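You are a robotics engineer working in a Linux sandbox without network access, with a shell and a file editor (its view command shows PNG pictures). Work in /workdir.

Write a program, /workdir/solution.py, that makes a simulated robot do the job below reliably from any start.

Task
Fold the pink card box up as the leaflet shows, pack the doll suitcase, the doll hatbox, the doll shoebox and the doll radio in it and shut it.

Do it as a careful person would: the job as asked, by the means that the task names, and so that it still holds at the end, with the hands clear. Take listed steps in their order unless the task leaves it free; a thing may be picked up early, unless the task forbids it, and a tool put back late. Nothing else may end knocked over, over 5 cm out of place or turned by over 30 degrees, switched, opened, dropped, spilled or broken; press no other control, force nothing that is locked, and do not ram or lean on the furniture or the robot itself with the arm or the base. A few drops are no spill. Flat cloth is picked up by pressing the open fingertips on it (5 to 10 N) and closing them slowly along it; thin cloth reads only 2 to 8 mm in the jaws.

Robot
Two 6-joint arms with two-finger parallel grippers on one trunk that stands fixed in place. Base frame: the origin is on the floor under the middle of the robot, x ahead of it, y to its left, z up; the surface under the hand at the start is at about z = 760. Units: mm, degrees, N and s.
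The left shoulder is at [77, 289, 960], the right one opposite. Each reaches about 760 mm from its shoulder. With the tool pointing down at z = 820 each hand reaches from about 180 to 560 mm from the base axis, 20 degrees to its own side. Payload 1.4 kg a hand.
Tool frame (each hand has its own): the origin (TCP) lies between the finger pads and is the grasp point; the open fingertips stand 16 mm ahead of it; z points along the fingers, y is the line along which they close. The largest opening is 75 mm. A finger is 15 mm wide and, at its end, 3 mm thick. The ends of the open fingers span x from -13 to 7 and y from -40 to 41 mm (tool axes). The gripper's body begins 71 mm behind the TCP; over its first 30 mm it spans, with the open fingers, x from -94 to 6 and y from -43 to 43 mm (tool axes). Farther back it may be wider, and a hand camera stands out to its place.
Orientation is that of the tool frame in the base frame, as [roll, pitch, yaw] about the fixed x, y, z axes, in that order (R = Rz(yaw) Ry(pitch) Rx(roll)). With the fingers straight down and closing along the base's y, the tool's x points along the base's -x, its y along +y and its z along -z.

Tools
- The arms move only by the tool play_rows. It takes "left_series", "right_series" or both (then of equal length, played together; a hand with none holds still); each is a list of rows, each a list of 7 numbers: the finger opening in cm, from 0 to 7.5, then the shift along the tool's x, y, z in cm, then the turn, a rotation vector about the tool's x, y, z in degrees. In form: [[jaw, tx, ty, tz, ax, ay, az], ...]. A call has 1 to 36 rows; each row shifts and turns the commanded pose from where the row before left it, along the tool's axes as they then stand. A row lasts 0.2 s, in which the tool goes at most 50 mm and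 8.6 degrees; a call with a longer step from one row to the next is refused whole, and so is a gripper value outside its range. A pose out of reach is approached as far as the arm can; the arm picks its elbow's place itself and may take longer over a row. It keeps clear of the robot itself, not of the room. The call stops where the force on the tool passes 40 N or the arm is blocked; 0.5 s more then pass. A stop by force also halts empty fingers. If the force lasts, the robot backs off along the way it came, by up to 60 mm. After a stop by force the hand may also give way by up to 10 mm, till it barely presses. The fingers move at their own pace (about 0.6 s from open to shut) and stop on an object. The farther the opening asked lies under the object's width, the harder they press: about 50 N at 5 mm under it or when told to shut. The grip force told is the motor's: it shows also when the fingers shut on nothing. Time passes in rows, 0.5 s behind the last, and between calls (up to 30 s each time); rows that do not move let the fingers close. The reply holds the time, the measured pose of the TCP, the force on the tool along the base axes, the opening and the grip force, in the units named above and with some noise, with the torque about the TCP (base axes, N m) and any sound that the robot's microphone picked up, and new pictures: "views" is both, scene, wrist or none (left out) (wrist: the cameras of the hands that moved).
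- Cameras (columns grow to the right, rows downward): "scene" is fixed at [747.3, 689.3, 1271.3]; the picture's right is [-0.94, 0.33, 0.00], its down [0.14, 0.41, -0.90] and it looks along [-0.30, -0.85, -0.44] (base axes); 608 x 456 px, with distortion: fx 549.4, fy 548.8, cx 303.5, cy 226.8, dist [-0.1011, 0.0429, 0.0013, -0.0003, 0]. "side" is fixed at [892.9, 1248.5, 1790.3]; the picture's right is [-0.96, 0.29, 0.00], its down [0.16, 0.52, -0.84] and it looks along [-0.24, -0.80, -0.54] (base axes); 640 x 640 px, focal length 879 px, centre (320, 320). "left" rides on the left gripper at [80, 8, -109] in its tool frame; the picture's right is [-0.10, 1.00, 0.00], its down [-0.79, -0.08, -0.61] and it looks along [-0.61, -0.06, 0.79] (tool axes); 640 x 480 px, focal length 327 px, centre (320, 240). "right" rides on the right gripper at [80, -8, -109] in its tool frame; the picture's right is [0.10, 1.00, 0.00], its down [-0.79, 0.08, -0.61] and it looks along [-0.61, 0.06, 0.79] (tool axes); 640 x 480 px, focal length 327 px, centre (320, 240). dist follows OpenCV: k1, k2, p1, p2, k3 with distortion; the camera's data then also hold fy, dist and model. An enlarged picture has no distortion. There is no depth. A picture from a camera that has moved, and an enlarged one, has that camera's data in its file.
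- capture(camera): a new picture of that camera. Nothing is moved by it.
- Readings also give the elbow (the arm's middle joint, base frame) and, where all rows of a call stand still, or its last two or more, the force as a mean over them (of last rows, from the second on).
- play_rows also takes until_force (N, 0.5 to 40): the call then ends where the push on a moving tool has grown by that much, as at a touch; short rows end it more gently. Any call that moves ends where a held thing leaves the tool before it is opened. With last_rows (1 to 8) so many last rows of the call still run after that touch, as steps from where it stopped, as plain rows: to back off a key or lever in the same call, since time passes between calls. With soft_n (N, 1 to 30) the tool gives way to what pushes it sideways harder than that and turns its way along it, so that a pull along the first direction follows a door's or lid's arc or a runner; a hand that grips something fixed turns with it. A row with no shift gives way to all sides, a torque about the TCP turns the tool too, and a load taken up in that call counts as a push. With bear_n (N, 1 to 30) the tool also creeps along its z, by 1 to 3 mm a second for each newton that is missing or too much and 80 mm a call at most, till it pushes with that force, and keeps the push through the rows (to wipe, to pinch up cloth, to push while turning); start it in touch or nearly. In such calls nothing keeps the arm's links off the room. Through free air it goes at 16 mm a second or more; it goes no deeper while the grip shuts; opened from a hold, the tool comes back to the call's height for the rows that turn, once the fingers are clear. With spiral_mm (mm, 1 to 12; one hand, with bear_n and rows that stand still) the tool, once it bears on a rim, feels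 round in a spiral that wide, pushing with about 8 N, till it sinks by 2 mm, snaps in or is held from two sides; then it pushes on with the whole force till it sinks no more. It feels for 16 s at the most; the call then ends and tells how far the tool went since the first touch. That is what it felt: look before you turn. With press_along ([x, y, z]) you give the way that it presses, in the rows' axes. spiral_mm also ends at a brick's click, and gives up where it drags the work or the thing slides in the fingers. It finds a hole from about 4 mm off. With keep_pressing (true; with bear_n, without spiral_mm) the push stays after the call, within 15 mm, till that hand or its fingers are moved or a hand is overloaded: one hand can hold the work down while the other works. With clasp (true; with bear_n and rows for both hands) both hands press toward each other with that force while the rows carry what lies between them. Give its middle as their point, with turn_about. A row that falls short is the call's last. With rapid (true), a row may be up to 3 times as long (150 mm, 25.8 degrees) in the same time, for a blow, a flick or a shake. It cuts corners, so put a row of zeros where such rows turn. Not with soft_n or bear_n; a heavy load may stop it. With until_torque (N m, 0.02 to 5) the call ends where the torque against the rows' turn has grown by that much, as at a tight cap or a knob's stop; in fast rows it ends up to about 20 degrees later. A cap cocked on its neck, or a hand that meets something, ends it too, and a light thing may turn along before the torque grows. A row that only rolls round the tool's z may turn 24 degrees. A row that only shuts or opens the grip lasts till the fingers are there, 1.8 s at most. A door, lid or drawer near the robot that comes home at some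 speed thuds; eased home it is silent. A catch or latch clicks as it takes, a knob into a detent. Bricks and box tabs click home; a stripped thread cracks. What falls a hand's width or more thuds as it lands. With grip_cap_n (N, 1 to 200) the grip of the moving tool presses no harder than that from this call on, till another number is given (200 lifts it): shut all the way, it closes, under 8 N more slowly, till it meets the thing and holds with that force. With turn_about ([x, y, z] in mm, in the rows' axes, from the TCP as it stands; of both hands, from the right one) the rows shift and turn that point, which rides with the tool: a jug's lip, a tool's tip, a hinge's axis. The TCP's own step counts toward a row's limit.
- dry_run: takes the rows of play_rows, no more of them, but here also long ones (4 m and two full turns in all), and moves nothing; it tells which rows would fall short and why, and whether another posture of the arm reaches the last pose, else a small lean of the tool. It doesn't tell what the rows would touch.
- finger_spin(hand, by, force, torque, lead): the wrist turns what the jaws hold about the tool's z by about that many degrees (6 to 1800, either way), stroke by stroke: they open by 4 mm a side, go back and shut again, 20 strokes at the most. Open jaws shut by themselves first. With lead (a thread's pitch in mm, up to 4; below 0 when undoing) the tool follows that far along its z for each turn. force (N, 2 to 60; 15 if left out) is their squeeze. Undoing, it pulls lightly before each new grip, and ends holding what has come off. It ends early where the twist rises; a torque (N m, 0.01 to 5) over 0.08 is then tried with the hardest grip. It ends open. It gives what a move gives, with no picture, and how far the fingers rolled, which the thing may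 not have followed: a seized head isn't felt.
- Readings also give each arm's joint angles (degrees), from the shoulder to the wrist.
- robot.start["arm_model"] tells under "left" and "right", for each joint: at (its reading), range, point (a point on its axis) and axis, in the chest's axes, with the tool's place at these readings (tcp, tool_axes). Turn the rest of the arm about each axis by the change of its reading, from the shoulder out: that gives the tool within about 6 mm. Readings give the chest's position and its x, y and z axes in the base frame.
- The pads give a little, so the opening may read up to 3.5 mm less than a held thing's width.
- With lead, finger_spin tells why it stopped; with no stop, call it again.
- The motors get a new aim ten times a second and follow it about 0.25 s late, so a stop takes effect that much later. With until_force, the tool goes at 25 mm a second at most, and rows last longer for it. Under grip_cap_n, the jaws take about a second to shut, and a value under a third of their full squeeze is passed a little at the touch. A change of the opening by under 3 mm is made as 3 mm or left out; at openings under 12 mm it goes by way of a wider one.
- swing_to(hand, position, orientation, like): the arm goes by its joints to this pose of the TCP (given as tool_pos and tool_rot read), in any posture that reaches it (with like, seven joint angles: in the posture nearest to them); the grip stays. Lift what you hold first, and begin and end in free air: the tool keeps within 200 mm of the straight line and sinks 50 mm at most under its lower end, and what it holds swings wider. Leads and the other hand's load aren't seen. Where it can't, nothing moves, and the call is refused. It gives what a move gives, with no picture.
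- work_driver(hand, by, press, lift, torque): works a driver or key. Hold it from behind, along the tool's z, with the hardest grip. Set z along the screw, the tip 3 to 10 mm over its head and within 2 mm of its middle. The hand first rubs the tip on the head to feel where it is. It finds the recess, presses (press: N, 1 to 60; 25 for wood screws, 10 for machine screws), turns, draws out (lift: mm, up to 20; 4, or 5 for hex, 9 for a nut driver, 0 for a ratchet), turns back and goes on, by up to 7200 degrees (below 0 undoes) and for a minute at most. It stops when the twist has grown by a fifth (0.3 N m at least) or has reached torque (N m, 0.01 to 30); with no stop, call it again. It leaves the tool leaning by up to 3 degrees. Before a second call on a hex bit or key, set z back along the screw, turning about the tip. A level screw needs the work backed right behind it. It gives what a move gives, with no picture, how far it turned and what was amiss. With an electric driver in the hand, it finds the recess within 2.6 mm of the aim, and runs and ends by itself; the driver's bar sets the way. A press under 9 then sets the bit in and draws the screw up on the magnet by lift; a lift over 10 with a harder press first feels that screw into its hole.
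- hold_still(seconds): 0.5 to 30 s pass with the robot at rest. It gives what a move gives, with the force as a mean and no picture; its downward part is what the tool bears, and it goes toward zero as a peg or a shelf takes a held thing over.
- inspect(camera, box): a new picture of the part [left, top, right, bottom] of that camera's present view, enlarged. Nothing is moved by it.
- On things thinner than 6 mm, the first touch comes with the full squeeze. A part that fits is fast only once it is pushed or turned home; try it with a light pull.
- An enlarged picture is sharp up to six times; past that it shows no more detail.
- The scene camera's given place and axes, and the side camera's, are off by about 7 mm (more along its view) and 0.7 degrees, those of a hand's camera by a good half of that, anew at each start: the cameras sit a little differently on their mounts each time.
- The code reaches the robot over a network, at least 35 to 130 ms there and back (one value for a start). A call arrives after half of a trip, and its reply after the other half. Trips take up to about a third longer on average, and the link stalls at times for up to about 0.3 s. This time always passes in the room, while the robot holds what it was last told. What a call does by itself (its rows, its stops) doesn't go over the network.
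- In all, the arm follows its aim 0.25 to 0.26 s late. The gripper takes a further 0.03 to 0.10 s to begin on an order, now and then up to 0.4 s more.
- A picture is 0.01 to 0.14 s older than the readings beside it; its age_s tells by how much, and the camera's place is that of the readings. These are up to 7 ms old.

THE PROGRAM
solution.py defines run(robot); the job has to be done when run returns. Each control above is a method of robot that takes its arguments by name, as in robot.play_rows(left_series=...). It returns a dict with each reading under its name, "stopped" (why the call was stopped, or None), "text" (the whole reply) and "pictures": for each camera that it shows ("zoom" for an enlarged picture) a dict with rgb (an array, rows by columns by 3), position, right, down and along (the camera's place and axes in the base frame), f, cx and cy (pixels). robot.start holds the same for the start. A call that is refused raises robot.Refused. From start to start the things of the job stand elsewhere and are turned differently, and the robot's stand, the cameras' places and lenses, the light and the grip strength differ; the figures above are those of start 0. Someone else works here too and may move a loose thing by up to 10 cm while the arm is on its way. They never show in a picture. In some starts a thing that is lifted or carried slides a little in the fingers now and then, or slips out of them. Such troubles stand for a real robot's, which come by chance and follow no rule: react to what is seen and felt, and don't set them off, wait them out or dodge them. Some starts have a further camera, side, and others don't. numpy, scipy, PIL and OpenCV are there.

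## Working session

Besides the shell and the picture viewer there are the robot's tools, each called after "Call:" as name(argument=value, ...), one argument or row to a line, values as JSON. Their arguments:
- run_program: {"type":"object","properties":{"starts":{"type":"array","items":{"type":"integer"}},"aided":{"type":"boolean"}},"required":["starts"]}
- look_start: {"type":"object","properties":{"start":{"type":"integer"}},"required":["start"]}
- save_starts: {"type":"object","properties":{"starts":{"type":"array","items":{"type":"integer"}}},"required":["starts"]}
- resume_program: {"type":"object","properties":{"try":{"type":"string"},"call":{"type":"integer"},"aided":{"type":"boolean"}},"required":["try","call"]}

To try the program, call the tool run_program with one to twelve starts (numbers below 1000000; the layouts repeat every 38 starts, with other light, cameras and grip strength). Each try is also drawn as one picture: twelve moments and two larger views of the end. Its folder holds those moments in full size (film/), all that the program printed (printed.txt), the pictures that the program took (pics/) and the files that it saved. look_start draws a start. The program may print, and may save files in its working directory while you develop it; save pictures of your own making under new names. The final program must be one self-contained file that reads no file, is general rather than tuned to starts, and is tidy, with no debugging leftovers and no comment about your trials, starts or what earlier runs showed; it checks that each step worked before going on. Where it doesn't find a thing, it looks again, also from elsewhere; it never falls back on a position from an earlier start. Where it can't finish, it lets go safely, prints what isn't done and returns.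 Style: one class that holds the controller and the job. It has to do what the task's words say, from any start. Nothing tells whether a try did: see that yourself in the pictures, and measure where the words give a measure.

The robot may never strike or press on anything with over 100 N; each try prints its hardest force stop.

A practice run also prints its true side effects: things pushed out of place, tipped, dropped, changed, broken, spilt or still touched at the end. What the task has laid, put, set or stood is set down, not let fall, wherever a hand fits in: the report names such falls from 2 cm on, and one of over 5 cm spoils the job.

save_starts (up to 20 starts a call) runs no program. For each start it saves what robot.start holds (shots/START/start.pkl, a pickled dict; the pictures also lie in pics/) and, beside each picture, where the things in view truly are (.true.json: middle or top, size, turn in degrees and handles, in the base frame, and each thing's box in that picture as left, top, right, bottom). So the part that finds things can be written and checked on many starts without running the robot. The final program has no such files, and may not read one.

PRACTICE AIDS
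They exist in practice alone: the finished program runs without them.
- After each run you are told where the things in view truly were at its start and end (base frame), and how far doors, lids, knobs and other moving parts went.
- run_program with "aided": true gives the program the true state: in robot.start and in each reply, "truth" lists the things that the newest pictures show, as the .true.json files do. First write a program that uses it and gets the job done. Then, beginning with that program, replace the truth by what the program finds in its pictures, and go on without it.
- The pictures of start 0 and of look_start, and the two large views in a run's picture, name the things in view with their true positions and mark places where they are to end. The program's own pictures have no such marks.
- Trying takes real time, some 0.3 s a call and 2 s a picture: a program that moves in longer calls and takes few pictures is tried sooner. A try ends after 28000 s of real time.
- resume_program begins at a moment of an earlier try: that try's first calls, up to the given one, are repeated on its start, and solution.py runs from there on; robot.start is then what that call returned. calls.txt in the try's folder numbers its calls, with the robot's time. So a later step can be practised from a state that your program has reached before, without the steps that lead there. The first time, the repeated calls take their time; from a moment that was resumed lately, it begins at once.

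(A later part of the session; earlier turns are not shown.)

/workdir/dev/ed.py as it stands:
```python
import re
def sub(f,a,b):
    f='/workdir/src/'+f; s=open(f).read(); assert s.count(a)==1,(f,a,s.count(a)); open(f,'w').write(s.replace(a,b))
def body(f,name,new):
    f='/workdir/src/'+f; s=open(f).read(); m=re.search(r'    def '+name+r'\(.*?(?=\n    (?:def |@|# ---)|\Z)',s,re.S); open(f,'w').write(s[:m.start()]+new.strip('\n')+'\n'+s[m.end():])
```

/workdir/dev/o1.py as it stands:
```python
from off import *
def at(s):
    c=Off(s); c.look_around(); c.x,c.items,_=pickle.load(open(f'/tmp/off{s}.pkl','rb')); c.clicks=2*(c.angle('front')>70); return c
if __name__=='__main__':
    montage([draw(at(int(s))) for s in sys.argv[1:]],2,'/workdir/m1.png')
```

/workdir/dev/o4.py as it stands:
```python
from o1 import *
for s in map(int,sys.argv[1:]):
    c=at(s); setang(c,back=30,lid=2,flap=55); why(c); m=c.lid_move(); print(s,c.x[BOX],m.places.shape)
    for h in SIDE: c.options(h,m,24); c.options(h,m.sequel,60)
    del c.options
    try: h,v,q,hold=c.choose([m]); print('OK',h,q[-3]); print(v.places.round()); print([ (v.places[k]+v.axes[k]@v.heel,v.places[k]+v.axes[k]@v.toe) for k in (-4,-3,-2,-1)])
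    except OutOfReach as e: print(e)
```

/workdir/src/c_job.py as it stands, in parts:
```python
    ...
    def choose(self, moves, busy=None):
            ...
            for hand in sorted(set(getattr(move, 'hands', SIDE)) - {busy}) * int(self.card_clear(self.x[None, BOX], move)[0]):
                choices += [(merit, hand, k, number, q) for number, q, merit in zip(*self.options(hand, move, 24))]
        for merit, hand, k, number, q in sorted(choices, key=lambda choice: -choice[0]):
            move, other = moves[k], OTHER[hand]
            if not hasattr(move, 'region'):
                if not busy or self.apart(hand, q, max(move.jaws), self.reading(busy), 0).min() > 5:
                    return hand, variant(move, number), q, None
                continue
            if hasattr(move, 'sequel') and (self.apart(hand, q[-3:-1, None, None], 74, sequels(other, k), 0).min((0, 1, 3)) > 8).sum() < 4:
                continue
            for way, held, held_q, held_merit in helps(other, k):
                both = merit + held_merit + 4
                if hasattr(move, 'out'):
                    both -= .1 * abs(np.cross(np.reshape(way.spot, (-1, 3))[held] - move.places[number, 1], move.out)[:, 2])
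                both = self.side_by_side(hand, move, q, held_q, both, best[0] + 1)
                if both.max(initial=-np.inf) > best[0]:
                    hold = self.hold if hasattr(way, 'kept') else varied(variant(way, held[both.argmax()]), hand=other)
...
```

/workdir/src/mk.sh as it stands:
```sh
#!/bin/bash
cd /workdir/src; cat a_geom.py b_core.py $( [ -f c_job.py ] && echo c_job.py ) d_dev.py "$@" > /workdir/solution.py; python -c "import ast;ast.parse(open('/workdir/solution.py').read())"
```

```bash
cd /workdir/src && sed -n 1,136p b_core.py; echo .....; sed -n 400,632p b_core.py
```

```text
# The estimate: the box's x, y and yaw; its creases; for each arm the joint offsets, the camera's mount and the
# foot's place; each fixed camera's error; and the play of the joints in the newest picture.
BOX, CREASES = np.arange(3), np.arange(3, 18)
ARM = {'left': np.arange(18, 35), 'right': np.arange(35, 52)}
FIXED = {'scene': np.arange(52, 58), 'side': np.arange(58, 64)}
PLAY = np.arange(64, 70)
PARK = np.array([-10, -22, 92, 75, 90, 0.])
PLAY_SPREAD = np.array([.12, .06, .06, .1, .1, .1])


class GivenUp(Exception):
    """The job can't be finished."""


class Trouble(Exception):
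    """A step can't be done."""


class OutOfReach(Trouble):
    """A step can't be done where the box stands."""


class Stopped(Trouble):
    """A move was stopped on its way."""


class Moved(Trouble):
    """A thing isn't where a step was planned for."""


class BoxJob:
    def __init__(self, robot):
        self.robot, self.reply = robot, robot.start
        self.random = np.random.default_rng(0)
        self.x = np.zeros(70)
        spread = np.r_[15, 15, 2, [.2] * 15, ([2] * 6 + [4, 4, 9] + [.5] * 3 + [5, 5, 3, .2, .2]) * 2,
                       [7, 7, 12, .7, .7, .7] * 2, PLAY_SPREAD]
        self.P = np.diag(spread ** 2)
        self.aim = {hand: forward(hand, self.reading(hand)) for hand in SIDE}
        self.goal = {hand: self.reading(hand) for hand in SIDE}
        self.jaw = {hand: 75.0 for hand in SIDE}
        self.drag = {hand: np.array([.25, .55, .5, .38, .38, .35]) for hand in SIDE}
        self.force = {hand: np.zeros(3) for hand in SIDE}
        self.failed, self.unsure, self.bent = {hand: [] for hand in SIDE}, [], set()
        self.field, self.table, self.hold = distance_field(np.where(AFAR > 310, 300, 0)), None, None
        self.items, self.white, self.fixed, self.fallen, self.clicks = {}, {}, {}, set(), 0

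    # ------------------------------------------------------------ where things are

    def reading(self, hand):
        return np.array(self.reply[hand + '_joint angles'], float)[[0, 1, 3, 4, 5, 6]]

    def opening(self, hand):
        return float(self.reply[hand + '_grip_width'])

    def angle(self, name):
        return self.x[CREASES[NUMBER[name]]]

    def angles(self, **changes):
        angles = self.x[CREASES]
        for name, angle in changes.items():
            angles[NUMBER[name]] = angle
        return angles

    def shape(self, anchor='base', **changes):
        """The panels' frames after these changes of the creases, if one panel stays where it is."""
        (turns, shifts), (old_turns, old_shifts) = panel_frames(self.angles(**changes)), panel_frames(self.angles())
        k = NUMBER[anchor]
        back = old_turns[k] @ turns[k].T
        return back @ turns, (shifts - shifts[k]) @ back.T + old_shifts[k]

    def supposing(self, pose=None, **creases):
        """A stand-in for planning, in which the box has another pose or shape."""
        job = copy(self)
        job.x, job.P, job.items, job.hold = self.x.copy(), self.P.copy(), dict(self.items), None
        job.x[CREASES] = self.angles(**creases)
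        job.shift_box(self.x[BOX] if pose is None else pose)
        return job

    def box_frame(self, x=None):
        x = self.x if x is None else x
        return about(Z, x[2]), np.array([x[0], x[1], TABLE])

    def arm_frame(self, hand, x=None):
        """Turn and shift from the frame in which an arm's joints are reckoned to the box frame."""
        x = self.x if x is None else x
        axes, origin = self.box_frame(x)
        error = x[ARM[hand]]
        tilt = turn([*error[15:], 0])
        return axes.T @ tilt, axes.T @ (arm_foot(hand) - tilt @ arm_foot(hand) + error[12:15] - origin)

    def tool(self, hand, q=None, x=None):
        """The tool's true place and axes in the box frame, at these joint readings."""
        x = self.x if x is None else x
        axes, shift = self.arm_frame(hand, x)
        place, tool = forward(hand, (self.reading(hand) if q is None else q) + x[ARM[hand][:6]])
        return place @ axes.T + shift, axes @ tool

    def point(self, hand, tip):
        """Where a point of the tool is, in the box frame."""
        place, axes = self.tool(hand)
        return place + axes @ tip

    def joints(self, hand, place, tool):
        """The joint readings that put the tool at poses of the box frame, and the room left in reach."""
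        axes, shift = self.arm_frame(hand)
        q, room = inverse(hand, (place - shift) @ axes, axes.T @ tool)
        q = q - self.x[ARM[hand][:6]]
        return q, np.minimum(room, joint_room(q))

    def mount(self, hand, x):
        axes, place = MOUNT[hand]
        return axes @ turn(x[ARM[hand][9:12]]), place + axes @ x[ARM[hand][6:9]]

    def camera(self, picture, x):
        """A picture's camera in the box frame."""
        name = picture['name']
        if name in SIDE:
            place, tool = self.tool(name, picture['joints'][name] + x[PLAY], x)
            axes, offset = self.mount(name, x)
            return tool @ axes, place + tool @ offset
        (axes, place), (box, origin) = picture['told'], self.box_frame(x)
        return box.T @ axes @ turn(x[FIXED[name][3:]]), box.T @ (place + axes @ x[FIXED[name][:3]] - origin)

    def arm_balls(self, hand, q, opening):
        """Centres (box frame) and radii of the balls that outline an arm."""
        axes, shift = self.arm_frame(hand)
        place, tool, points, directions = chain(hand, q + self.x[ARM[hand][:6]])
        balls, (links, radii) = hand_balls(round(opening)), link_balls(points, directions, SIDE[hand])
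        centres = np.concatenate([place[..., None, :] + balls[:, :3] @ np.swapaxes(tool, -1, -2), links], -2)
        return centres @ axes.T + shift, np.r_[balls[:, 3], radii]

    # ------------------------------------------------------------ seeing

.....
                self.measure(lambda x: pixel(x) - tip, ARM[hand][6:12], .5)

    def measure(self, miss, free, spread):
        """Takes a measurement into the estimate, unless it is too unlikely."""
        misses = np.atleast_1d(miss(self.x))
        J = np.zeros((len(misses), len(self.x)))
        for i in free:
            J[:, i] = (miss(self.x + .01 * (np.arange(len(self.x)) == i)) - misses) / .01
        expected = J @ self.P @ J.T + spread ** 2 * np.eye(len(misses))
        if misses @ np.linalg.solve(expected, misses) > 12 + 2 * len(misses):
            return False
        gain = self.P @ J.T @ np.linalg.inv(expected)
        self.x, self.P = self.x - gain @ misses, self.P - gain @ expected @ gain.T
        return True

    def forget(self, which, spread):
        self.P[which], self.P[:, which] = 0, 0
        self.P[which, which] = np.square(spread)

    def doubt(self, which, spread):
        self.P[which, which] += np.square(spread)

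    # ------------------------------------------------------------ keeping clear

    def card_gaps(self, centres, radii, frames, skip):
        """The least distance of balls from the table and from each panel."""
        gaps = {'table': (centres[..., 2] - radii).min(-1)}
        columns, radii = np.moveaxis(centres, -1, 0).astype(np.float32, 'C'), np.float32(radii)
        for k, name in enumerate(NAMES):
            if name not in skip:
                corners = PANELS[name][3] @ frames[0][k][:, :2].T + frames[1][k]
                middle, half = np.float32([(corners.max(0) + corners.min(0)) / 2, np.ptp(corners, axis=0) / 2 + 3])
                beyond = reduce(np.maximum, [abs(columns[i] - middle[i]) - half[i] for i in range(3)]) - radii
                near = beyond < 20
                beyond[near] = panel_gap(frames, name, centres[near]) - np.broadcast_to(radii, near.shape)[near]
                gaps[name] = beyond.min(-1)
        return gaps

    def item_gap(self, name, points):
        """About how far points of the base frame are from an item."""
        pose, size = self.items[name], np.array(ITEMS[name][0])
        x, y, z = np.moveaxis(abs((points - [*pose[:2], TABLE + pose[3] + size[2] / 2]) @ about(Z, pose[2])), -1, 0)
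        beside = np.hypot(x, y) - size[0] / 2 if name == 'hatbox' else np.maximum(x - size[0] / 2, y - size[1] / 2)
        return np.maximum(beside, z - size[2] / 2)

    def room_gaps(self, points):
        """Distance of points of the base frame from the things around and the items that are still to be packed."""
        loose = [self.item_gap(name, points).clip(0) for name in self.items if not self.packed(name)]
        return reduce(np.minimum, loose, self.field[cells(points)])

    def gaps(self, hand, q, opening, frames=None, skip=(), other=None):
        """The arm's least distance from the table, the card, the things around and the other arm."""
        centres, radii = self.arm_balls(hand, q, opening)
        fingers, radii = radii == 0, radii + LOOSE
        gaps = self.card_gaps(centres, radii, frames or panel_frames(self.angles()), skip)
        axes, origin = self.box_frame()
        world = centres @ axes.T + origin
        around = self.field[cells(world)] - radii
        gaps['room'] = around[..., ~fingers if 'low things' in skip else slice(None)].min(-1)
        low = world[..., 2] - radii < TABLE + 60
        for name in self.items.keys() - set(skip):
            gaps[name] = np.full(low.shape, 35.)
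            gaps[name][low] = self.item_gap(name, world[low]) - np.broadcast_to(radii, low.shape)[low]
            gaps[name] = gaps[name].min(-1)
        if 'arm' not in skip:
            other = (self.reading(OTHER[hand]), self.jaw[OTHER[hand]]) if other is None else other
            gaps['arm'] = self.apart(hand, q, opening, *other)
        return gaps

    def apart(self, hand, q, opening, other_q, other_opening):
        """The least distance between the arms."""
        (mine, radii), (theirs, _) = self.arm_balls(hand, q, opening), self.arm_balls(OTHER[hand], other_q, other_opening)
        big = (radii > 0) | (np.arange(len(radii)) % 9 == 0)
        mine, theirs, radii = np.float32(mine[..., big, :]), np.float32(theirs[..., big, :]), np.float32(radii + LOOSE)[big]
        squares = (mine ** 2).sum(-1)[..., None] + (theirs ** 2).sum(-1)[..., None, :] - 2 * mine @ np.swapaxes(theirs, -1, -2)
        return (np.sqrt(np.maximum(squares, 0)) - radii[:, None] - radii).min((-1, -2))

    def beam_gap(self, hand, q):
        """The arm's least distance from the robot's beam."""
        centres, radii = self.arm_balls(hand, q, 0)
        centres = in_room(self.x[None, BOX], centres)[0]
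        return (np.linalg.norm(centres - np.clip(centres, *BEAM), axis=-1) - radii).min(-1)

    def clearance(self, hand, q, opening, **options):
        return np.min(list(self.gaps(hand, q, opening, **options).values()), 0)

    def way_between(self, hand, start, end, opening, margin, other, tries):
        """Joint readings of a free way from start to end, through as few stops as can be found."""
        def free(a, b):
            q = np.linspace(a, b, int(abs(b - a).max() / 2.5) + 2)
            ease = np.minimum(abs(q - start).max(1) / 2 + ends[0], abs(q - end).max(1) / 2 + ends[1])
            return (self.clearance(hand, q, opening, other=other) >= np.minimum(margin, ease)).all()

        ends = self.clearance(hand, np.array([start, end]), opening, other=other) - 1
        if self.apart(hand, end, opening, *other) < 3:
            return None
        if free(start, end):
            return [end]
        trees = [[[start]], [[end]]]
        for count in range(tries):
            tree, facing = trees[count % 2], trees[1 - count % 2]
            branch = tree[self.random.integers(len(tree))]
            stop = branch[-1] + self.random.random() * .5 * (facing[0][0] - branch[-1]) + \
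                self.random.random() * (self.random.normal(size=6) * [10, 8, 12, 20, 20, 30] - [0, 15, 0, 0, 0, 0])
            stop = np.clip(stop, LIMITS[:, 0] + 6, LIMITS[:, 1] - 6)
            if inverse(hand, *forward(hand, stop))[1] < 3 or abs(inverse(hand, *forward(hand, stop))[0] - stop).max() > .1 \
                    or not free(branch[-1], stop):
                continue
            tree.append(branch + [stop])
            for rest in sorted(facing, key=lambda b: len(b) * 30 + abs(b[-1] - stop).max())[:3]:
                if free(stop, rest[-1]):
                    way = tree[-1] + rest[::-1]
                    return (way[::-1] if count % 2 else way)[1:]
        return None

    # ------------------------------------------------------------ moving

    def rows(self, hand, goals, jaws, extra):
        """Rows that lead the joints through these readings, with an allowance for their friction, and each row's goal."""
        rows, numbers, last, (old_place, old_axes) = [], [], self.goal[hand], self.aim[hand]
        for i, (goal, jaw) in enumerate(zip(goals, jaws)):
            order = goal + self.drag[hand] * np.clip((goal - last) / .06, -1, 1) + extra[i]
            place, axes = forward(hand, np.clip(order, *(LIMITS + [1, -1]).T))
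            swing = turn_of(old_axes.T @ axes)
            count = int(max(np.linalg.norm(place - old_place) / 48, np.linalg.norm(swing) / 8.4)) + 1
            for j in range(count):
                shift = (old_axes @ turn(swing * j / count)).T @ (place - old_place) / count
                rows.append([float(v) for v in (np.clip(jaw, 0, 75) / 10, *shift / 10, *swing / count)])
            numbers += [i] * count
            last, old_place, old_axes = goal, place, axes
        return rows, numbers

    def play(self, hand, goals, jaws, extra=0., resumes=3):
        """Moves a hand as far as its rows are in reach. It goes on if card merely slips out between open fingers."""
        jaws, extra = np.broadcast_to(jaws, len(goals)), np.broadcast_to(extra, (len(goals), 6))
        rows, numbers = self.rows(hand, goals, jaws, extra)
        for first in range(0, len(rows), 36):
            part = rows[first:first + 36]
            short = re.search(r'fall short: rows? (\d+).*', self.robot.dry_run(**{hand + '_series': part})['text'])
            part = part[:int(short[1]) - 1] if short else part
            if part and not self.send(hand, part):
                slip = re.search(r'row (\d+).*left the tool', self.reply['stopped'])
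                done = slip and numbers[first + min(int(slip[1]), len(part)) - 1]
                if not (slip and resumes and jaws[done] > 3):
                    raise Stopped(f"the {hand} arm was stopped: {self.reply['stopped']}")
                if self.hold and self.hold.hand != hand:
                    self.pin(self.hold, self.hold.press)
                return self.play(hand, goals[done:], jaws[done:], extra[done:], resumes - 1)
            if short:
                self.stay(hand)
                raise Stopped(f'the {hand} arm would {short[0]}')
        self.goal[hand] = goals[-1]

    def send(self, hand, rows, **options):
        """Plays rows and tells whether they ran to their end."""
        self.reply = self.robot.play_rows(**{hand + '_series': rows}, **options)
        self.clicks += self.reply['text'].count('click')
        for row in np.array(rows):
            place, axes = self.aim[hand]
            self.aim[hand], self.jaw[hand] = (place + 10 * axes @ row[1:4], axes @ turn(row[4:])), 10 * row[0]
        return self.heed_stop()

    def heed_stop(self):
        """After a stop, both hands rest where they have got to. Tells whether the last move ran to its end."""
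        for hand in SIDE if self.reply['stopped'] else ():
            self.stay(hand)
            self.aim[hand] = forward(hand, self.reading(hand))
        return not self.reply['stopped']

    def stay(self, hand):
        """Takes the pose that a hand has got to as its goal, with no push, and gives its place."""
        self.goal[hand], self.force[hand] = self.reading(hand), 0 * Z
        return self.tool(hand)[0]

    def clamp(self, hand, jaw, force=200):
        """Moves the fingers alone, and gives the opening that they come to."""
        for _ in range(3):
            if self.send(hand, [[float(jaw) / 10, 0, 0, 0, 0, 0, 0]] * 2, grip_cap_n=force):
                break
        return self.opening(hand)

    def travel(self, hand, way, jaw):
        """Takes a hand through free air, by way of these joint readings."""
        stops = [self.reading(hand), *way]
        goals = []
        for a, b in zip(stops[:-1], stops[1:]):
            places, axes = forward(hand, np.linspace(a, b, 9))
            length = np.linalg.norm(np.diff(places, axis=0), axis=1).max() * 8
            swing = np.linalg.norm(turn_of(np.swapaxes(axes[:-1], 1, 2) @ axes[1:]), axis=1).max() * 8
            count = int(max(length / 34, swing / 6)) + 2
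            share = np.linspace(0, 1, count + 1)[1:, None]
            goals += list(a + (b - a) * (share - .1 * sin(360 * share)))
        self.play(hand, goals, jaw)
        if shift_by(hand, goals[-1], self.reading(hand) - goals[-1]) > 9:
            self.aim_anew(hand)

    def aim_anew(self, hand):
        """Sends a hand to its goal by its pose, since rows that fall a little short leave its aim off unnoticed."""
        place, axes = forward(hand, self.goal[hand])
        self.trace('RESYNC', hand, self.reading(hand) - self.goal[hand], self.reply[OTHER[hand] + '_contact_force'])
        with suppress(self.robot.Refused):
            self.reply = self.robot.swing_to(hand=hand, position=place.tolist(), like=np.insert(self.goal[hand], 2, 0).tolist(),
                                             orientation=Rotation.from_matrix(axes).as_euler('xyz', degrees=True).tolist())
            self.aim[hand] = place, axes
            self.trace('RESYNC', self.reply['stopped'], self.reading(hand) - self.goal[hand], self.reply[OTHER[hand] + '_contact_force'])
            self.heed_stop()

    def push(self, hand, q, force, tip=(0, 0, 15)):
        """What to add to joint readings so that a point of the tool pushes with a force (box frame)."""
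        place, axes = forward(hand, q)
        lever = jacobian(hand, q, (place + axes @ np.array(tip, float))[..., None, :])
        return np.degrees(apply(lever, np.asarray(force, float) @ self.arm_frame(hand)[0]) / STIFFNESS)

    def follow(self, hand, places, axes=None, jaws=None, forces=0., tip=(0, 0, 15), step=4):
        """Leads the tool through poses of the box frame, while a point of it pushes with these forces."""
        places = np.reshape(places, (-1, 3))
        last = (*self.tool(hand, self.goal[hand]), self.jaw[hand], self.force[hand])
        keys = zip(places, np.broadcast_to(last[1] if axes is None else axes, (len(places), 3, 3)),
                   np.broadcast_to(last[2] if jaws is None else jaws, len(places)), np.broadcast_to(forces, places.shape))
        path = []
        for key in keys:
            swing = turn_of(key[1] @ last[1].T)
            length = max(np.linalg.norm(key[0] - last[0]), 1.5 * np.linalg.norm(swing), abs(key[2] - last[2]) / 2)
            for u in np.linspace(0, 1, int(max(length / step, np.linalg.norm(key[3] - last[3]) / 4)) + 2)[1:]:
                path.append([turn(u * swing) @ last[1] if i == 1 else last[i] + u * (key[i] - last[i]) for i in range(4)])
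            last = key
        places, axes, jaws, forces = map(np.array, zip(*path))
        goals = self.joints(hand, places, axes)[0]
        extra = self.push(hand, goals, forces, tip)
        self.play(hand, goals, jaws, extra * GIVE / np.maximum(shift_by(hand, goals, extra), GIVE)[:, None])
        self.force[hand] = forces[-1]

    def leans(self, most=60, count=6000):
```

```bash
cd /workdir/src && sed -n 698,858p b_core.py; sed -n 170,211p b_core.py
```

```text
    def look_around(self):
        """Finds the blank, the items and what stands around them, and learns the errors of arms and cameras."""
        first = [self.develop(name, picture) for name, picture in self.reply['pictures'].items()]
        self.fixed = {picture['name']: picture for picture in first if picture['name'] in FIXED}
        self.x[BOX] = self.find_box(first)[0][0]
        for hand in SIDE:
            self.travel(hand, [np.r_[self.reading(hand)[0], PARK[1:]]], 75)
        for count in (7, 9):
            pictures = self.survey(count)
            poses, area = self.find_box(pictures)
            if area < 1e5:
                continue
            for hand in SIDE:
                self.study_fingers(hand, pictures)
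            if self.settle(poses, pictures) and self.find_items(ITEMS, pictures):
                break
        else:
            raise GivenUp("the blank or an item isn't to be seen")
        self.home = np.mean([pose[:2] for pose in self.items.values()], 0)
        self.map_room(pictures, self.find_wires(tile for name in self.outlooks(3) for tile in self.tiles(name)))
        for hand in SIDE:
            self.calibrate(hand)
            self.bring({hand: (PARK, 75)})

    def card_shown(self, picture):
        marks = self.edge_marks(picture, self.x, 10, self.arm_mask(picture, self.x))
        return len(marks['sought']) if marks else 0

    def close_up(self, name):
        """An enlarged picture of the box from a fixed camera."""
        picture = self.fixed[name]
        axes, eye = self.camera(picture, self.x)
        pixels, size = project(picture, (card_points(self.shape()) - eye) @ axes), np.array(picture['rgb'].shape[1::-1])
        half = np.minimum(max((np.ptp(pixels, axis=0) / 2 + 35) / [4, 3]) * np.array([4, 3]), size / 2)
        middle = np.clip((pixels.min(0) + pixels.max(0)) / 2, half, size - half)
        return self.shoot(name, [*middle - half, *middle + half])

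    def edge_view(self, picture):
        """A view with the card's edges, and the pixels that show neither card nor an item."""
        view = self.view(picture)
        distance = np.percentile(np.linalg.norm(card_points(self.shape()) - self.camera(picture, self.x)[1], axis=1), 15)
        slack = round(np.clip((HSL if picture['name'] in SIDE else FSL) * picture['f'] / distance, 1, 12))
        card = card_colour(view.image)
        for name, pose in self.items.items():
            view.free &= card | (grown(silhouette(view, item_points(name, pose), np.zeros(48)), 3) == 0)
        return varied(weighed(view, 2 * card - 1, self.box_frame()[1], 4), edges=card_edges(view.image, slack), slack=slack,
                      bare=view.free * (1 - grown(card, 3 * slack, -2 * slack)))

    def locate(self, views, panels):
        """Takes the pose near the old one at which the views bear out some panels best, and tells how well they do."""
        angles = self.angles()
        poses = np.array([self.x[BOX], climb(lambda pose: self.card_cover(views, pose, angles), self.x[BOX], [16, 16, 8], 3)[1]])
        for spread in (4, 2):
            poses = np.r_[poses, poses.repeat(6 * spread, 0) + self.random.normal(size=(12 * spread, 3)) * [spread, spread, spread / 3]]
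            scores, counts = support(views, poses, np.tile(angles, (len(poses), 1)), panels)
            best = (scores + (8 + .03 * counts[0]) * (np.arange(len(poses)) == 0)).argmax()
            poses = poses[[0, scores.argmax()]]
        if best:
            self.shift_box(poses[1])
            self.doubt(BOX, [4, 4, 1.5])
        return scores[best] / (counts[best] + 20)

    def scan(self, views, names, inertia):
        """Takes the angles of some creases that the views bear out best, if that is by more than the inertia.
        Tells by how much they beat quite different ones."""
        creases, unexplained = [NUMBER[name] for name in names], []
        panels, (least, most), old = CARRIED[:, creases].any(1), SWINGS[creases].T, self.angles()
        most = np.where([name in self.bent for name in names], most, 30)
        for view in views:
            _, at, _, _, seen = edge_pixels(view.picture, *self.camera(view.picture, self.x), self.shape(), EDGES, view.free)
            taken, at = np.zeros(view.free.shape), at[seen & ~panels[EDGES[:, 0].astype(int)]].astype(int)
            taken[at[:, 1], at[:, 0]] = 1
            unexplained.append(varied(view, free=view.free & (grown(taken, view.slack + 2) == 0)))
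        tried, scores = np.zeros((0, len(NAMES))), np.zeros(0)
        for spread in (0, 7, 3) if len(names) > 1 else (0,):
            if spread:
                angles = tried[np.argsort(-scores)[:20]].repeat(15, 0)
                angles[:, creases] = np.clip(angles[:, creases] + self.random.normal(0, spread, (300, len(names))), least, most)
            else:
                shares = np.array(list(product(np.linspace(0, 1, (60, 24, 10)[len(names) - 1]), repeat=len(names))))
                angles = np.tile(old, (len(shares) + 1, 1))
                angles[1:, creases] = least + shares * (most - least)
            tried = np.r_[tried, angles]
            scores = np.r_[scores, support(unexplained, np.tile(self.x[BOX], (len(angles), 1)), angles, panels)[0]]
        best = (scores + inertia * np.exp(-((tried - old) ** 2).sum(1) / 12 ** 2) + (np.arange(len(tried)) == 0)).argmax()
        if best:
            self.forget(CREASES[creases], 4)
        self.x[CREASES] = tried[best]
        return scores[best] - scores[abs(tried - tried[best]).max(1) > 20].max(initial=-99)

    def update(self, pictures, names, others):
        """Fits the box's pose and the named creases to pictures, and other creases that clearly differ. Tells how
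        well the pictures bear out the whole, and which of the named creases they leave in doubt."""
        views, creases = [self.edge_view(picture) for picture in pictures], [NUMBER[name] for name in names]
        self.doubt(BOX, [1, 1, .4])
        self.doubt(CREASES[[NUMBER[name] for name in others]], 1)
        self.forget(CREASES[creases], 4)
        self.locate(views, ~CARRIED[:, creases].any(1))
        if len(names) > 1:
            self.scan(views, names, WEAK)
        margins = self.margins = {name: self.scan(views, [name], WEAK if {*names} & {*carriers(name)} else STRONG) for name in NAMES if name in (*names, *others)}
        quality = self.quality = self.locate(views, CARRIED[:, 0] | True)
        for picture in pictures:
            self.study(picture)
        return quality, [name for name, k in zip(names, CREASES[creases]) if margins[name] < 5 or self.P[k, k] > 2 ** 2]

    def snapshots(self):
        """Pictures from the fixed cameras, and from the hands that press on nothing."""
        return [self.close_up(name) for name in self.fixed] + [self.shoot(hand) for hand in SIDE if np.linalg.norm(self.force[hand]) < 3]

    def vantage(self, names, pictures):
        """A picture from a new place, where a free hand sees best how some creases stand."""
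        panels = CARRIED[:, [NUMBER[name] for name in names]].any(1)
        rows, best = EDGES[panels[EDGES[:, 0].astype(int)]], (0,)
        points = card_points(self.shape())[panels[CARD[:, 0].astype(int)]]
        points = points[::len(points) // 8 + 1]
        for picture in {picture['name']: picture for picture in pictures if picture['name'] in SIDE}.values():
            hand, other = picture['name'], OTHER[picture['name']]
            q, axes, eyes = self.lookouts(hand, points.mean(0) + [-200, -200, 90], points.mean(0) + [200, 200, 220], 30)
            centres, radii = self.arm_balls(other, self.reading(other), self.opening(other))
            rays = unit(points - eyes[:, None])[:, :, None]
            hidden = (np.linalg.norm(np.cross(centres[radii > 0] - eyes[:, None, None], rays), axis=-1) < radii[radii > 0] + 10).any(-1)
            merit = (self.in_sight(axes, eyes, points) & ~hidden).mean(1) ** 2 * np.exp(-np.linalg.norm(q - self.reading(hand), axis=1) / 200)
            for old in pictures:
                merit *= 1 - np.exp(-((eyes - self.camera(old, self.x)[1]) ** 2).sum(1) / 80 ** 2)
            keep = np.argsort(-merit)[:100]
            keep = keep[self.clearance(hand, q[keep], self.jaw[hand]) > 25]
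            (_, at, _, across, seen), (_, moved, *_) = (
                edge_pixels(picture, axes[keep], eyes[keep], self.shape(**{name: self.angle(name) + step for name in names}), rows,
                            np.ones(picture['rgb'].shape[:2], bool)) for step in (0, 1))
            merit = merit[keep] * (seen * np.minimum(abs(((moved - at) * across).sum(-1)), 1.2)).sum(1)
            if merit.max(initial=0) > best[0]:
                best = merit.max(), hand, q[keep[merit.argmax()]]
        if not best[0]:
            self.unpin()
            return self.survey(1)
        self.bring({best[1]: (best[2], self.jaw[best[1]])})
        return [self.shoot(best[1])]

    def look(self, **expected):
        """Brings the estimate up to date, after a step that should have left some creases at these angles. Where
        the pictures leave a doubt, more are taken from elsewhere."""
        self.x[CREASES] = self.angles(**expected)
        fast = ('front', 'top', 'inner', 'earL', 'earR', 'sideL', 'sideR') * (self.clicks > 1)
        fast += ('rearL', 'rearR', 'wingL', 'wingR', 'flap') * any(map(self.packed, self.items))
        names, others = [name for name in expected if name not in fast], [name for name in NAMES[1:] if name not in fast]
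        pictures, before = self.snapshots(), self.supposing()
        for count in range(4):
            self.x, self.P, self.items = before.x.copy(), before.P.copy(), dict(before.items)
            if count == 3 and quality < .25:
                self.shift_box(self.find_box(pictures)[0][0])
                self.forget(BOX, [6, 6, 2])
            quality, doubtful = self.update(pictures, names, others)
            if quality > .25 and (not doubtful or count > 1):
                return
            if quality > .25:
                pictures += self.vantage(doubtful, pictures)
            elif count < 3:
                self.unpin()
                pictures += self.survey(1 + count)
        raise Trouble("the box isn't to be made out")
    def view(self, picture):
        """A picture with its camera in the base frame, the pixels that the arms leave free and those of the card."""
        (axes, eye), (box, origin) = self.camera(picture, self.x), self.box_frame()
        view = SimpleNamespace(picture=picture, image=picture['image'], axes=box @ axes, eye=origin + box @ eye,
                               free=self.arm_mask(picture, self.x) == 0)
        return varied(view, card=grown(silhouette(view, card_points(self.shape()) @ box.T + origin, CARD[:, 0]), 3))

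    def card_cover(self, views, pose, angles):
        return cover(views, in_room(np.array([pose]), card_points(panel_frames(angles)))[0], CARD[:, 0])

    def find_box(self, pictures):
        """Finds the box anywhere on the table. Gives its likeliest pose, the likeliest that is turned the other
        way round, and the area of card that bears them out."""
        views = [self.view(picture) for picture in pictures]
        masks = [card_colour(view.image) for view in views]
        votes = ndimage.gaussian_filter(matches(views, masks) ** 2, 12)
        spot, angles = GROUND[np.unravel_index(votes.argmax(), votes.shape)], self.angles()
        views = [weighed(view, 2 * mask - 1, spot, 4) for view, mask in zip(views, masks)]
        starts = [np.r_[(spot - about(Z, yaw) @ card_points(self.shape()).mean(0))[:2], yaw] for yaw in range(0, 360, 30)]
        fits = [climb(lambda pose: self.card_cover(views, pose, angles), start, [24, 24, 12], 1) for start in starts]
        fits = sorted((climb(lambda pose: self.card_cover(views, pose, angles), pose, [6, 6, 3], 2) for _, pose in fits),
                      key=lambda fit: -fit[0])
        area, best = fits[0]
        return [best] + [pose for _, pose in fits if cos(pose[2] - best[2]) < 0][:1], area

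    def settle(self, poses, pictures):
        """Studies pictures with the box near each of some poses in turn, and keeps the estimate that fits them best,
        if it fits several of each hand's."""
        trials = []
        for job in map(self.supposing, poses):
            job.forget(BOX, [15, 15, 2])
            order = sorted(pictures, key=lambda picture: (picture['name'] in FIXED, job.card_shown(picture)), reverse=True)
            scores = [job.study(picture, 3) for picture in order]
            scores = [score or job.study(picture, 3) for score, picture in zip(scores, order)]
            trials.append((sum(scores), job, [picture['name'] for score, picture in zip(scores, order) if score > 60]))
        self.trace('settle', [(round(a), j.x[BOX], ''.join(n[0] for n in names)) for a, j, names in trials])
        _, job, fitted = max(trials, key=lambda trial: trial[0])
        if min(map(fitted.count, SIDE)) < 3:
            return False
        self.x, self.P = job.x, job.P
        return True
```

```bash
cd /workdir/dev && python - <<'E'
from ed import *
sub('c_job.py',".min((0, 1, 3)) > 8)",".min((0, 2)) > 8)")
E
python o4.py 12 17 2>&1 | tail -60; grep -n "def support" -A32 ../src/a_geom.py; grep -n "def variant" -B8 -A10 ../src/a_geom.py
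```

```text
12 [ 345.5 -155.5  328. ] (838, 14, 3)
  opt left 24 reach 179 / 838 best [2.4]
  opt left 0 reach 21 / 2221 best []
     key 0 {'room': (5.6, 0.14)}
     key 1 {'room': (7.1, 0.1)}
     key 2 {'room': (12.4, 0.19)}
     key 3 {'room': (8.1, 0.24)}
     key 4 {'room': (11.3, 0.24)}
     key 5 {'room': (16.3, 0.24)}
     key 6 {'room': (19.6, 0.29)}
  opt right 0 reach 0 / 838 best []
     room per key [-107. -101.  -87.  -53.  -25.  -13.   -0.   10.   16.   21.   22.   23.   50.   59.]
  opt right 60 reach 675 / 2221 best [3.9]
no pose of the arms reaches the place
17 [ 302.5 -114.4 1081. ] (838, 14, 3)
  opt left 24 reach 391 / 838 best [3.]
  opt left 0 reach 0 / 2221 best []
     room per key [-59. -43. -30. -24. -16.  -6.   4.]
  opt right 0 reach 0 / 838 best []
     room per key [-27. -21.  -9.   4.  11.  18.  25.  34.  41.  43.  43.  44.  57.  58.]
  opt right 60 reach 1056 / 2221 best [4.2]
OK left [ 45.4  30.7 106.3  24.   67.   74.4]
[[  7. 253. 100.]
 [  7. 249.  85.]
 [  7. 235.  85.]
 [  7. 192. 132.]
 [  7. 153. 156.]
 [  7. 111. 170.]
 [  7.  71. 172.]
 [  7.  37. 155.]
 [  7.  26. 133.]
 [  7.  22. 112.]
 [-19.  43.  90.]
 [-19.  41.  85.]
 [-19.  31.  73.]
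 [-19.  27.  63.]]
[(array([-32.1,  67.9,  59.2]), array([ 0.2,  6.6, 90.5])), (array([-32.1,  65.5,  54.8]), array([ 0.2,  4.2, 86. ])), (array([-32.1,  64.2,  52.3]), array([ 0.2, -3.9, 61.9])), (array([-32.1,  63.8,  50.4]), array([ 0.2, -4.8, 44.4]))]
554:def support(views, poses, angles, panels):
555-    """For each pose and shape of the box, how well views bear out some of its panels: by their cut edges, less the
556-    edges and faces that should show and don't. Also how many points of the edges should show."""
557-    frames, boxes, origins = panel_frames(angles), about(Z, -poses[:, 2]), poses * [1, 1, 0] + TABLE * Z
558-    rows, faces = EDGES[panels[EDGES[:, 0].astype(int)]], card_points(frames)[:, panels[CARD[:, 0].astype(int)]]
559-    total, count = 0, 0
560-    for view in views:
561-        _, at, _, across, seen = edge_pixels(view.picture, boxes @ view.axes, apply(boxes, view.eye - origins), frames, rows, view.free)
562-        total += (seen * (edge_strength(view.edges, at, across) - BASE)).sum(1) - VETO * lookup(view, view.bare, faces @ boxes + origins[:, None]).sum(1)
563-        count += seen.sum(1)
564-    return total, count
565-
566-
567-def fingertip(grey, guess, reach=30):
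568-    """The pixel of a dark finger's apex near a guess, or None."""
569-    zoom, (x0, y0) = 4, (guess - reach).astype(int)
570-    grey = grey[y0:y0 + int(2.4 * reach), x0:x0 + 2 * reach].astype(np.float32)
571-    grey = cv2.GaussianBlur(cv2.resize(grey, None, fx=zoom, fy=zoom, interpolation=cv2.INTER_CUBIC), (0, 0), 2)
572-    level = (np.percentile(grey, 2) + np.percentile(grey, 60)) / 2
573-    for _ in range(2):
574-        dark = cv2.morphologyEx((grey < level).astype(np.uint8), cv2.MORPH_OPEN, np.ones((9, 9), np.uint8))
575-        _, labels, stats, _ = cv2.connectedComponentsWithStats(dark)
576-        rooted = [k for k in np.unique(labels[-1]) if k]
577-        if not rooted:
578-            return None
579-        rows, columns = np.nonzero(labels == max(rooted, key=lambda k: stats[k, 4]))
580-        top = rows.min()
581-        if not 3 * zoom <= top < len(grey) - 6 * zoom:
582-            return None
583-        middle = columns[rows < top + 3 * zoom].mean()
584-        j = int(middle)
585-        level = (grey[top + 3 * zoom:top + 5 * zoom, j].mean()
586-                 + np.median(grey[max(0, top - 5 * zoom):top - 2 * zoom, max(0, j - 8):j + 8])) / 2
58-def acos(value):
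59-    return np.degrees(np.arccos(np.clip(value, -1, 1)))
60-
61-
62-def varied(move, **changes):
63-    return SimpleNamespace(**vars(move) | changes)
64-
65-
66:def variant(move, number):
67-    """One of a move's variants."""
68-    return varied(move, **{name: value[number] for name, value in vars(move).items()
69-                           if isinstance(value, np.ndarray) and len(value) == len(move.merit)})
70-
71-
72-# ---------------------------------------------------------------- the arms
73-
74-SIDE = {'left': 1, 'right': -1}
75-OTHER = {'left': 'right', 'right': 'left'}
76-LIMITS = np.array([[-148, 173], [-88, 118], [2, 175], [-88, 88], [2, 178], [-118, 118.]])
```

```bash
cd /workdir/runs && ls -d 07[5-8]* | tr '\n' ' '; cat > /workdir/dev/qs.py <<'E'
import re,glob,sys,numpy as np
rows=[]
for run in sys.argv[1:]:
  for f in sorted(glob.glob(f'/workdir/runs/{run}*/log.txt')):
    s=f.split('start')[-1].split('/')[0]; qs=[]
    for l in open(f):
        m=re.match(r'\s+look (\d+) n(\d+) q(-?\d+) (\[.*?\])? ?off \[(.*?)\](.*)',l)
        if m:
            off=np.array(m[5].split(),float); q=int(m[3]); rows.append((run,s,int(m[1]),int(m[2]),q,off,m[6])); qs.append(q)
    if qs: print(run,s,len(qs),np.percentile(qs,[0,10,50,90]).round())
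for r in rows:
    bad=np.hypot(*r[5][:2])>7 or abs(r[5][2])>3
    if bad or r[4]<26: print(*r[:6],'BAD' if bad else '',r[6][:70])
E
python /workdir/dev/qs.py 076 077 | cut -c1-150 | head -120
```

```text
075_start0 076_start1 076_start2 076_start25 076_start33 076_start4 076_start5 077_start0 077_start3 077_start6 077_start7 077_start8 077_start9 078_start12 078_start17 078_start22 078_start23 078_start28 078_start3 078_start7 078_start9 076 1 131 [-29.  15.  33.  51.]
076 2 34 [25. 32. 51. 57.]
076 25 53 [25. 40. 48. 54.]
076 33 70 [ 1. 25. 37. 52.]
076 4 93 [-18.  19.  39.  50.]
076 5 77 [34. 45. 49. 54.]
077 0 7 [-5. 26. 51. 53.]
077 3 102 [ 5. 24. 38. 53.]
077 6 108 [16. 19. 36. 47.]
077 7 74 [11. 27. 46. 53.]
077 8 102 [-60. -49.  43.  52.]
077 9 72 [26. 31. 42. 48.]
076 1 55 2 21 [ 4.7 -1.9  0.5]   back:90/91 lid:58/58 
076 1 57 4 15 [ 4.7 -2.6  0.7]   back:75/68 back=68 lid=37
076 1 61 4 5 [ 4.5 -3.4  0.7]   back:67/48 back=48
076 1 66 2 17 [ 3.3 -4.8  0.9]   back:90/91 lid:60/62 
076 1 69 4 5 [ 3.8 -2.3  0.9]   back:73/49 back=49
076 1 72 2 24 [ -0.8 -21.1   1.7] BAD  back:68/49 lid:64/60 flap:46/50 
076 1 74 3 -15 [ 5.8 -1.7 -0.4]   back:69/75 lid:65/36 flap:46/69 lid=36 flap=69 wingL=97
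076 1 77 2 22 [ 4.7 -1.1  0.7]   back:92/91 lid:65/64 flap:46/52 
076 1 82 4 19 [ 3.2 -1.9  0.4]   back:42/48 lid:43/34 flap:46/52 
076 1 83 8 24 [ 3.3 -1.5  0.4]   back:43/48 lid:42/34 flap:46/52 
076 1 84 14 23 [ 3.4 -1.1  0.3]   back:43/48 lid:42/34 flap:46/52 
076 1 86 4 25 [ 3.4 -1.5  0.4]   back:44/48 lid:41/34 flap:46/52 
076 1 87 2 20 [ 3.4 -1.2  0.3]   back:90/90 lid:64/61 flap:46/52 
076 1 89 4 -29 [-13.5   2.5   4. ] BAD  back:71/50 lid:43/50 flap:46/61 back=50 lid=50 flap=61 box [ 351. -16
076 1 90 4 17 [ 1.8 -3.5 -2.4]   back:83/50 lid:91/50 flap:46/61 
076 1 91 8 -6 [-2.6 -2.1  1.7]   back:72/44 lid:97/34 flap:46/53 back=44 lid=34 flap=53 box [ 357. -15
076 1 92 14 -5 [-2.4 -0.9  1.3]   back:74/44 lid:96/34 flap:46/53 
076 1 93 22 -11 [-8.6  4.5  5.4] BAD  back:78/44 lid:90/34 flap:46/53 
076 1 94 4 13 [ 3.2 -1.9  0.9]   back:38/44 lid:43/34 flap:46/53 
076 1 97 2 23 [ 3.2 -1.2  0.6]   back:90/90 lid:63/61 flap:46/53 
076 1 99 4 -26 [ 3.4 -3.3  0.5]   back:71/49 lid:47/35 flap:46/53 back=49 lid=35
076 1 100 4 21 [ 3.6 -2.9  0.6]   back:42/49 lid:46/35 flap:46/53 
076 1 103 2 24 [ 3.8 -1.7  0. ]   back:90/91 lid:64/62 flap:46/53 
076 1 105 4 -8 [ 3.8 -2.9  1. ]   back:70/49 lid:45/34 flap:46/53 back=49 lid=34 box [ 357. -152.   27.
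076 1 107 4 25 [ 3.8 -2.6  0.8]   back:44/49 lid:42/34 flap:46/53 
076 1 111 3 23 [ 2.8 -2.3  0.5]   back:84/90 lid:67/59 flap:46/52 
076 1 113 4 7 [ -7.8 -17.6   0.7] BAD  back:63/47 lid:42/49 flap:46/56 back=47 lid=49 flap=56
076 1 114 4 23 [ -7.9 -17.8   0.9] BAD  back:96/50 lid:91/35 flap:46/53 
076 1 115 8 25 [ 1.4 -4.7  0.4]   back:54/50 lid:30/35 flap:46/53 
076 1 118 2 23 [ 2.8 -3.   0.7]   back:88/91 lid:66/62 flap:46/53 
076 1 120 4 -15 [ 2.6 -2.1  0.7]   back:68/43 lid:48/33 flap:46/54 back=43 lid=33
076 1 123 2 21 [ 3.2 -3.   0.7]   back:89/91 lid:96/62 flap:46/53 
076 1 124 4 25 [ 3.1 -3.   0.7]   back:69/70 lid:44/44 flap:46/53 
076 1 125 8 16 [ 2.8 -1.8  0.9]   back:45/49 lid:41/35 flap:46/53 back=49 lid=35
076 1 129 3 17 [ 2.7 -2.1  0.9]   flap:46/51 
076 1 130 4 14 [-3.2 -8.2  0. ] BAD  back:89/67 lid:97/43 flap:46/51 
076 1 131 8 25 [ -5.4 -12.7   0.8] BAD  back:89/49 lid:98/35 flap:46/51 back=49 lid=35
076 2 23 4 25 [0.5 0.9 0.2]   earL:90/94 
076 25 51 3 25 [-0.  -3.   0.6]   flap:65/57 
076 33 63 2 13 [ 0.7  1.5 -0.3]   back:91/91 lid:93/62 
076 33 64 3 11 [ 0.8  2.1 -0.3]   back:90/91 lid:90/62 flap:55/32 
076 33 65 7 1 [  6.7 -10.8   0.9] BAD  back:90/91 lid:95/34 flap:55/32 lid=34 box [ 312.  -51. -168.]
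076 33 66 13 11 [ 5.1 -9.2  1.9] BAD  back:90/49 lid:94/34 flap:55/32 back=49
076 33 67 21 18 [  8.  -13.3   5.7] BAD  back:90/49 lid:96/34 flap:55/32 
076 33 68 3 25 [ 0.   1.6 -0.7]   back:48/49 lid:36/34 flap:55/32 
076 33 69 7 25 [ 0.2  1.8 -0.6]   back:62/49 lid:14/34 flap:55/32 
076 33 70 13 21 [ 1.7 -6.3 -0.8]   back:87/49 lid:99/34 flap:55/32 
076 4 55 4 19 [ 3.6 -2.7 -0.4]   lid:5/0 wingR:108/96 wingL:99/85 wingL=85 box [ 462. -195.   55.]
076 4 57 5 19 [ 0.6 -0.1  0. ]   wingR:91/96 wingL:84/81 
076 4 58 11 23 [ 0.4 -0.  -0.1]   wingR:101/96 wingL:80/81 
076 4 59 19 22 [ 0.4  0.1 -0.1]   wingR:105/96 wingL:80/81 
076 4 81 4 12 [0.3 0.4 0. ]   back:88/88 lid:96/93 
076 4 82 8 -2 [0.2 0.4 0. ]   back:88/88 lid:96/93 
076 4 83 14 -4 [0.3 0.5 0.1]   back:88/88 lid:96/93 
076 4 84 22 -18 [0.5 0.3 0.1]   back:88/88 lid:96/93 
076 4 86 8 16 [ 0.1  0.5 -0. ]   back:88/88 lid:96/93 
076 4 87 14 2 [ 0.2  0.5 -0. ]   back:88/88 lid:96/93 
076 4 88 22 1 [1.000e-01 3.000e-01 1.798e+02] BAD  back:91/88 lid:97/93 
076 4 89 4 34 [  0.2   0.2 179.9] BAD  back:91/88 lid:97/93 
076 4 90 8 20 [  0.2   0.2 179.9] BAD  back:91/88 lid:96/93 
076 4 91 14 5 [1.000e-01 3.000e-01 1.798e+02] BAD  back:91/88 lid:96/93 
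076 4 92 22 14 [  0.3   0.4 180. ] BAD  back:87/88 lid:94/93 
076 4 93 4 38 [1.000e-01 5.000e-01 1.799e+02] BAD  back:88/88 lid:95/93 
077 0 7 4 -5 [ 3.2 -3.2 -2.1]   sideR:-1/10 wingR:-6/0 sideL:120/92 earL:2/-42 rearL:1/-42 wingL:29/0
077 3 53 3 23 [ 1.   1.4 -0. ]   
077 3 63 2 22 [ 0.7  1.3 -0.3]   back:90/70 lid:32/58 flap:88/45 wingL:95/86 
077 3 69 2 25 [ 1.2  1.4 -0.3]   back:90/67 lid:39/60 flap:88/45 wingL:95/88 
077 3 70 4 24 [0.7 1.8 0.6]   back:51/67 lid:55/51 flap:88/45 wingL:95/87 
077 3 72 4 22 [1.1 1.  0.5]   lid:43/51 flap:88/45 wingL:95/87 
077 3 73 4 25 [0.8 1.4 0.6]   back:51/52 lid:42/51 flap:88/45 wingL:95/87 
077 3 75 4 22 [0.5 1.3 0.4]   flap:88/45 wingL:95/87 
077 3 79 4 24 [0.7 1.6 0.5]   back:53/52 lid:52/52 flap:88/45 wingL:95/88 
077 3 84 4 19 [1.4 1.5 0.5]   lid:56/51 flap:88/45 wingL:95/87 
077 3 85 4 25 [1.4 1.5 0.5]   back:65/52 lid:29/51 flap:88/45 wingL:95/87 
077 3 91 2 12 [ 1.2  1.2 -0.3]   back:90/70 lid:90/59 flap:88/45 wingR:96/91 rearL:89/103 wingL:95/88 
077 3 92 4 20 [ 0.5  1.4 -0.2]   back:50/52 lid:59/52 flap:88/45 wingR:96/91 wingL:95/88 
077 3 96 3 5 [ 0.4  1.4 -0.1]   top:81/85 inner:100/94 back:90/85 lid:61/72 flap:88/45 wingR:96/90 wi
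077 3 97 4 24 [1.1 1.3 0.3]   top:81/85 inner:100/94 back:84/78 lid:96/60 flap:88/48 wingR:96/90 wi
077 3 98 8 21 [5.1 3.3 1.3]   top:81/85 inner:100/94 back:76/52 lid:96/51 flap:88/48 wingR:96/90 wi
077 3 100 4 24 [1.2 1.1 0.1]   top:81/85 inner:100/94 back:51/52 lid:39/51 flap:88/48 wingR:96/90 wi
077 3 101 8 25 [1.2 1.2 0.1]   top:81/85 inner:100/94 back:51/52 lid:42/51 flap:88/48 wingR:96/90 wi
077 6 44 4 48 [-7.5 -2.8 -0.2] BAD  
077 6 45 4 43 [-8.2 -3.1 -0.3] BAD  
077 6 46 3 28 [-8.2 -3.  -0.4] BAD  rearR:86/92 wingR:66/96 
077 6 47 4 30 [-8.  -3.  -0.4] BAD  rearR:86/92 wingR:95/96 
077 6 48 5 31 [-7.8 -3.2 -0.4] BAD  rearR:88/92 wingR:97/96 
077 6 49 4 35 [-7.8 -3.  -0.3] BAD  rearR:88/92 
077 6 50 4 36 [-8.1 -2.9 -0.1] BAD  wingR:65/96 wingL:8/8 
077 6 51 4 32 [-8.1 -3.2 -0.2] BAD  wingR:65/96 
077 6 52 3 34 [-7.6 -3.3 -0.1] BAD  wingR:65/96 rearL:85/93 wingL:100/94 
077 6 53 4 37 [-7.5 -3.3 -0.1] BAD  wingR:65/96 wingL:95/94 
077 6 54 4 38 [-7.4 -2.5 -0.1] BAD  wingR:65/96 
077 6 55 4 39 [-7.6 -2.9  0.7] BAD  flap:10/10 wingR:65/96 wingL:101/94 
077 6 56 4 37 [-7.4 -3.2  0.7] BAD  wingR:65/96 wingL:100/94 
077 6 59 3 25 [-5.2 -4.4  0.7]   flap:55/54 wingR:59/96 
077 6 62 4 36 [-7.  -0.5  0.2] BAD  
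077 6 63 4 41 [-7.  -0.5  0.2] BAD  
077 6 75 4 18 [-0.9  0.5 -0.2]   
077 6 77 4 19 [-1.   0.4 -0.2]   
077 6 79 4 19 [-1.   0.3 -0.2]   
077 6 80 4 25 [-1.   0.5 -0.1]   
077 6 81 4 19 [-1.1  0.2 -0.2]   
077 6 83 4 18 [-1.1  0.3 -0.2]   
077 6 85 4 18 [-1.1  0.2 -0.2]   
077 6 87 4 19 [-1.   0.3 -0.2]   
077 6 89 4 23 [-1.   0.4 -0.2]   
077 6 91 4 20 [-1.   0.4 -0.2]   
077 6 93 4 17 [-1.   0.4 -0.2]   
```

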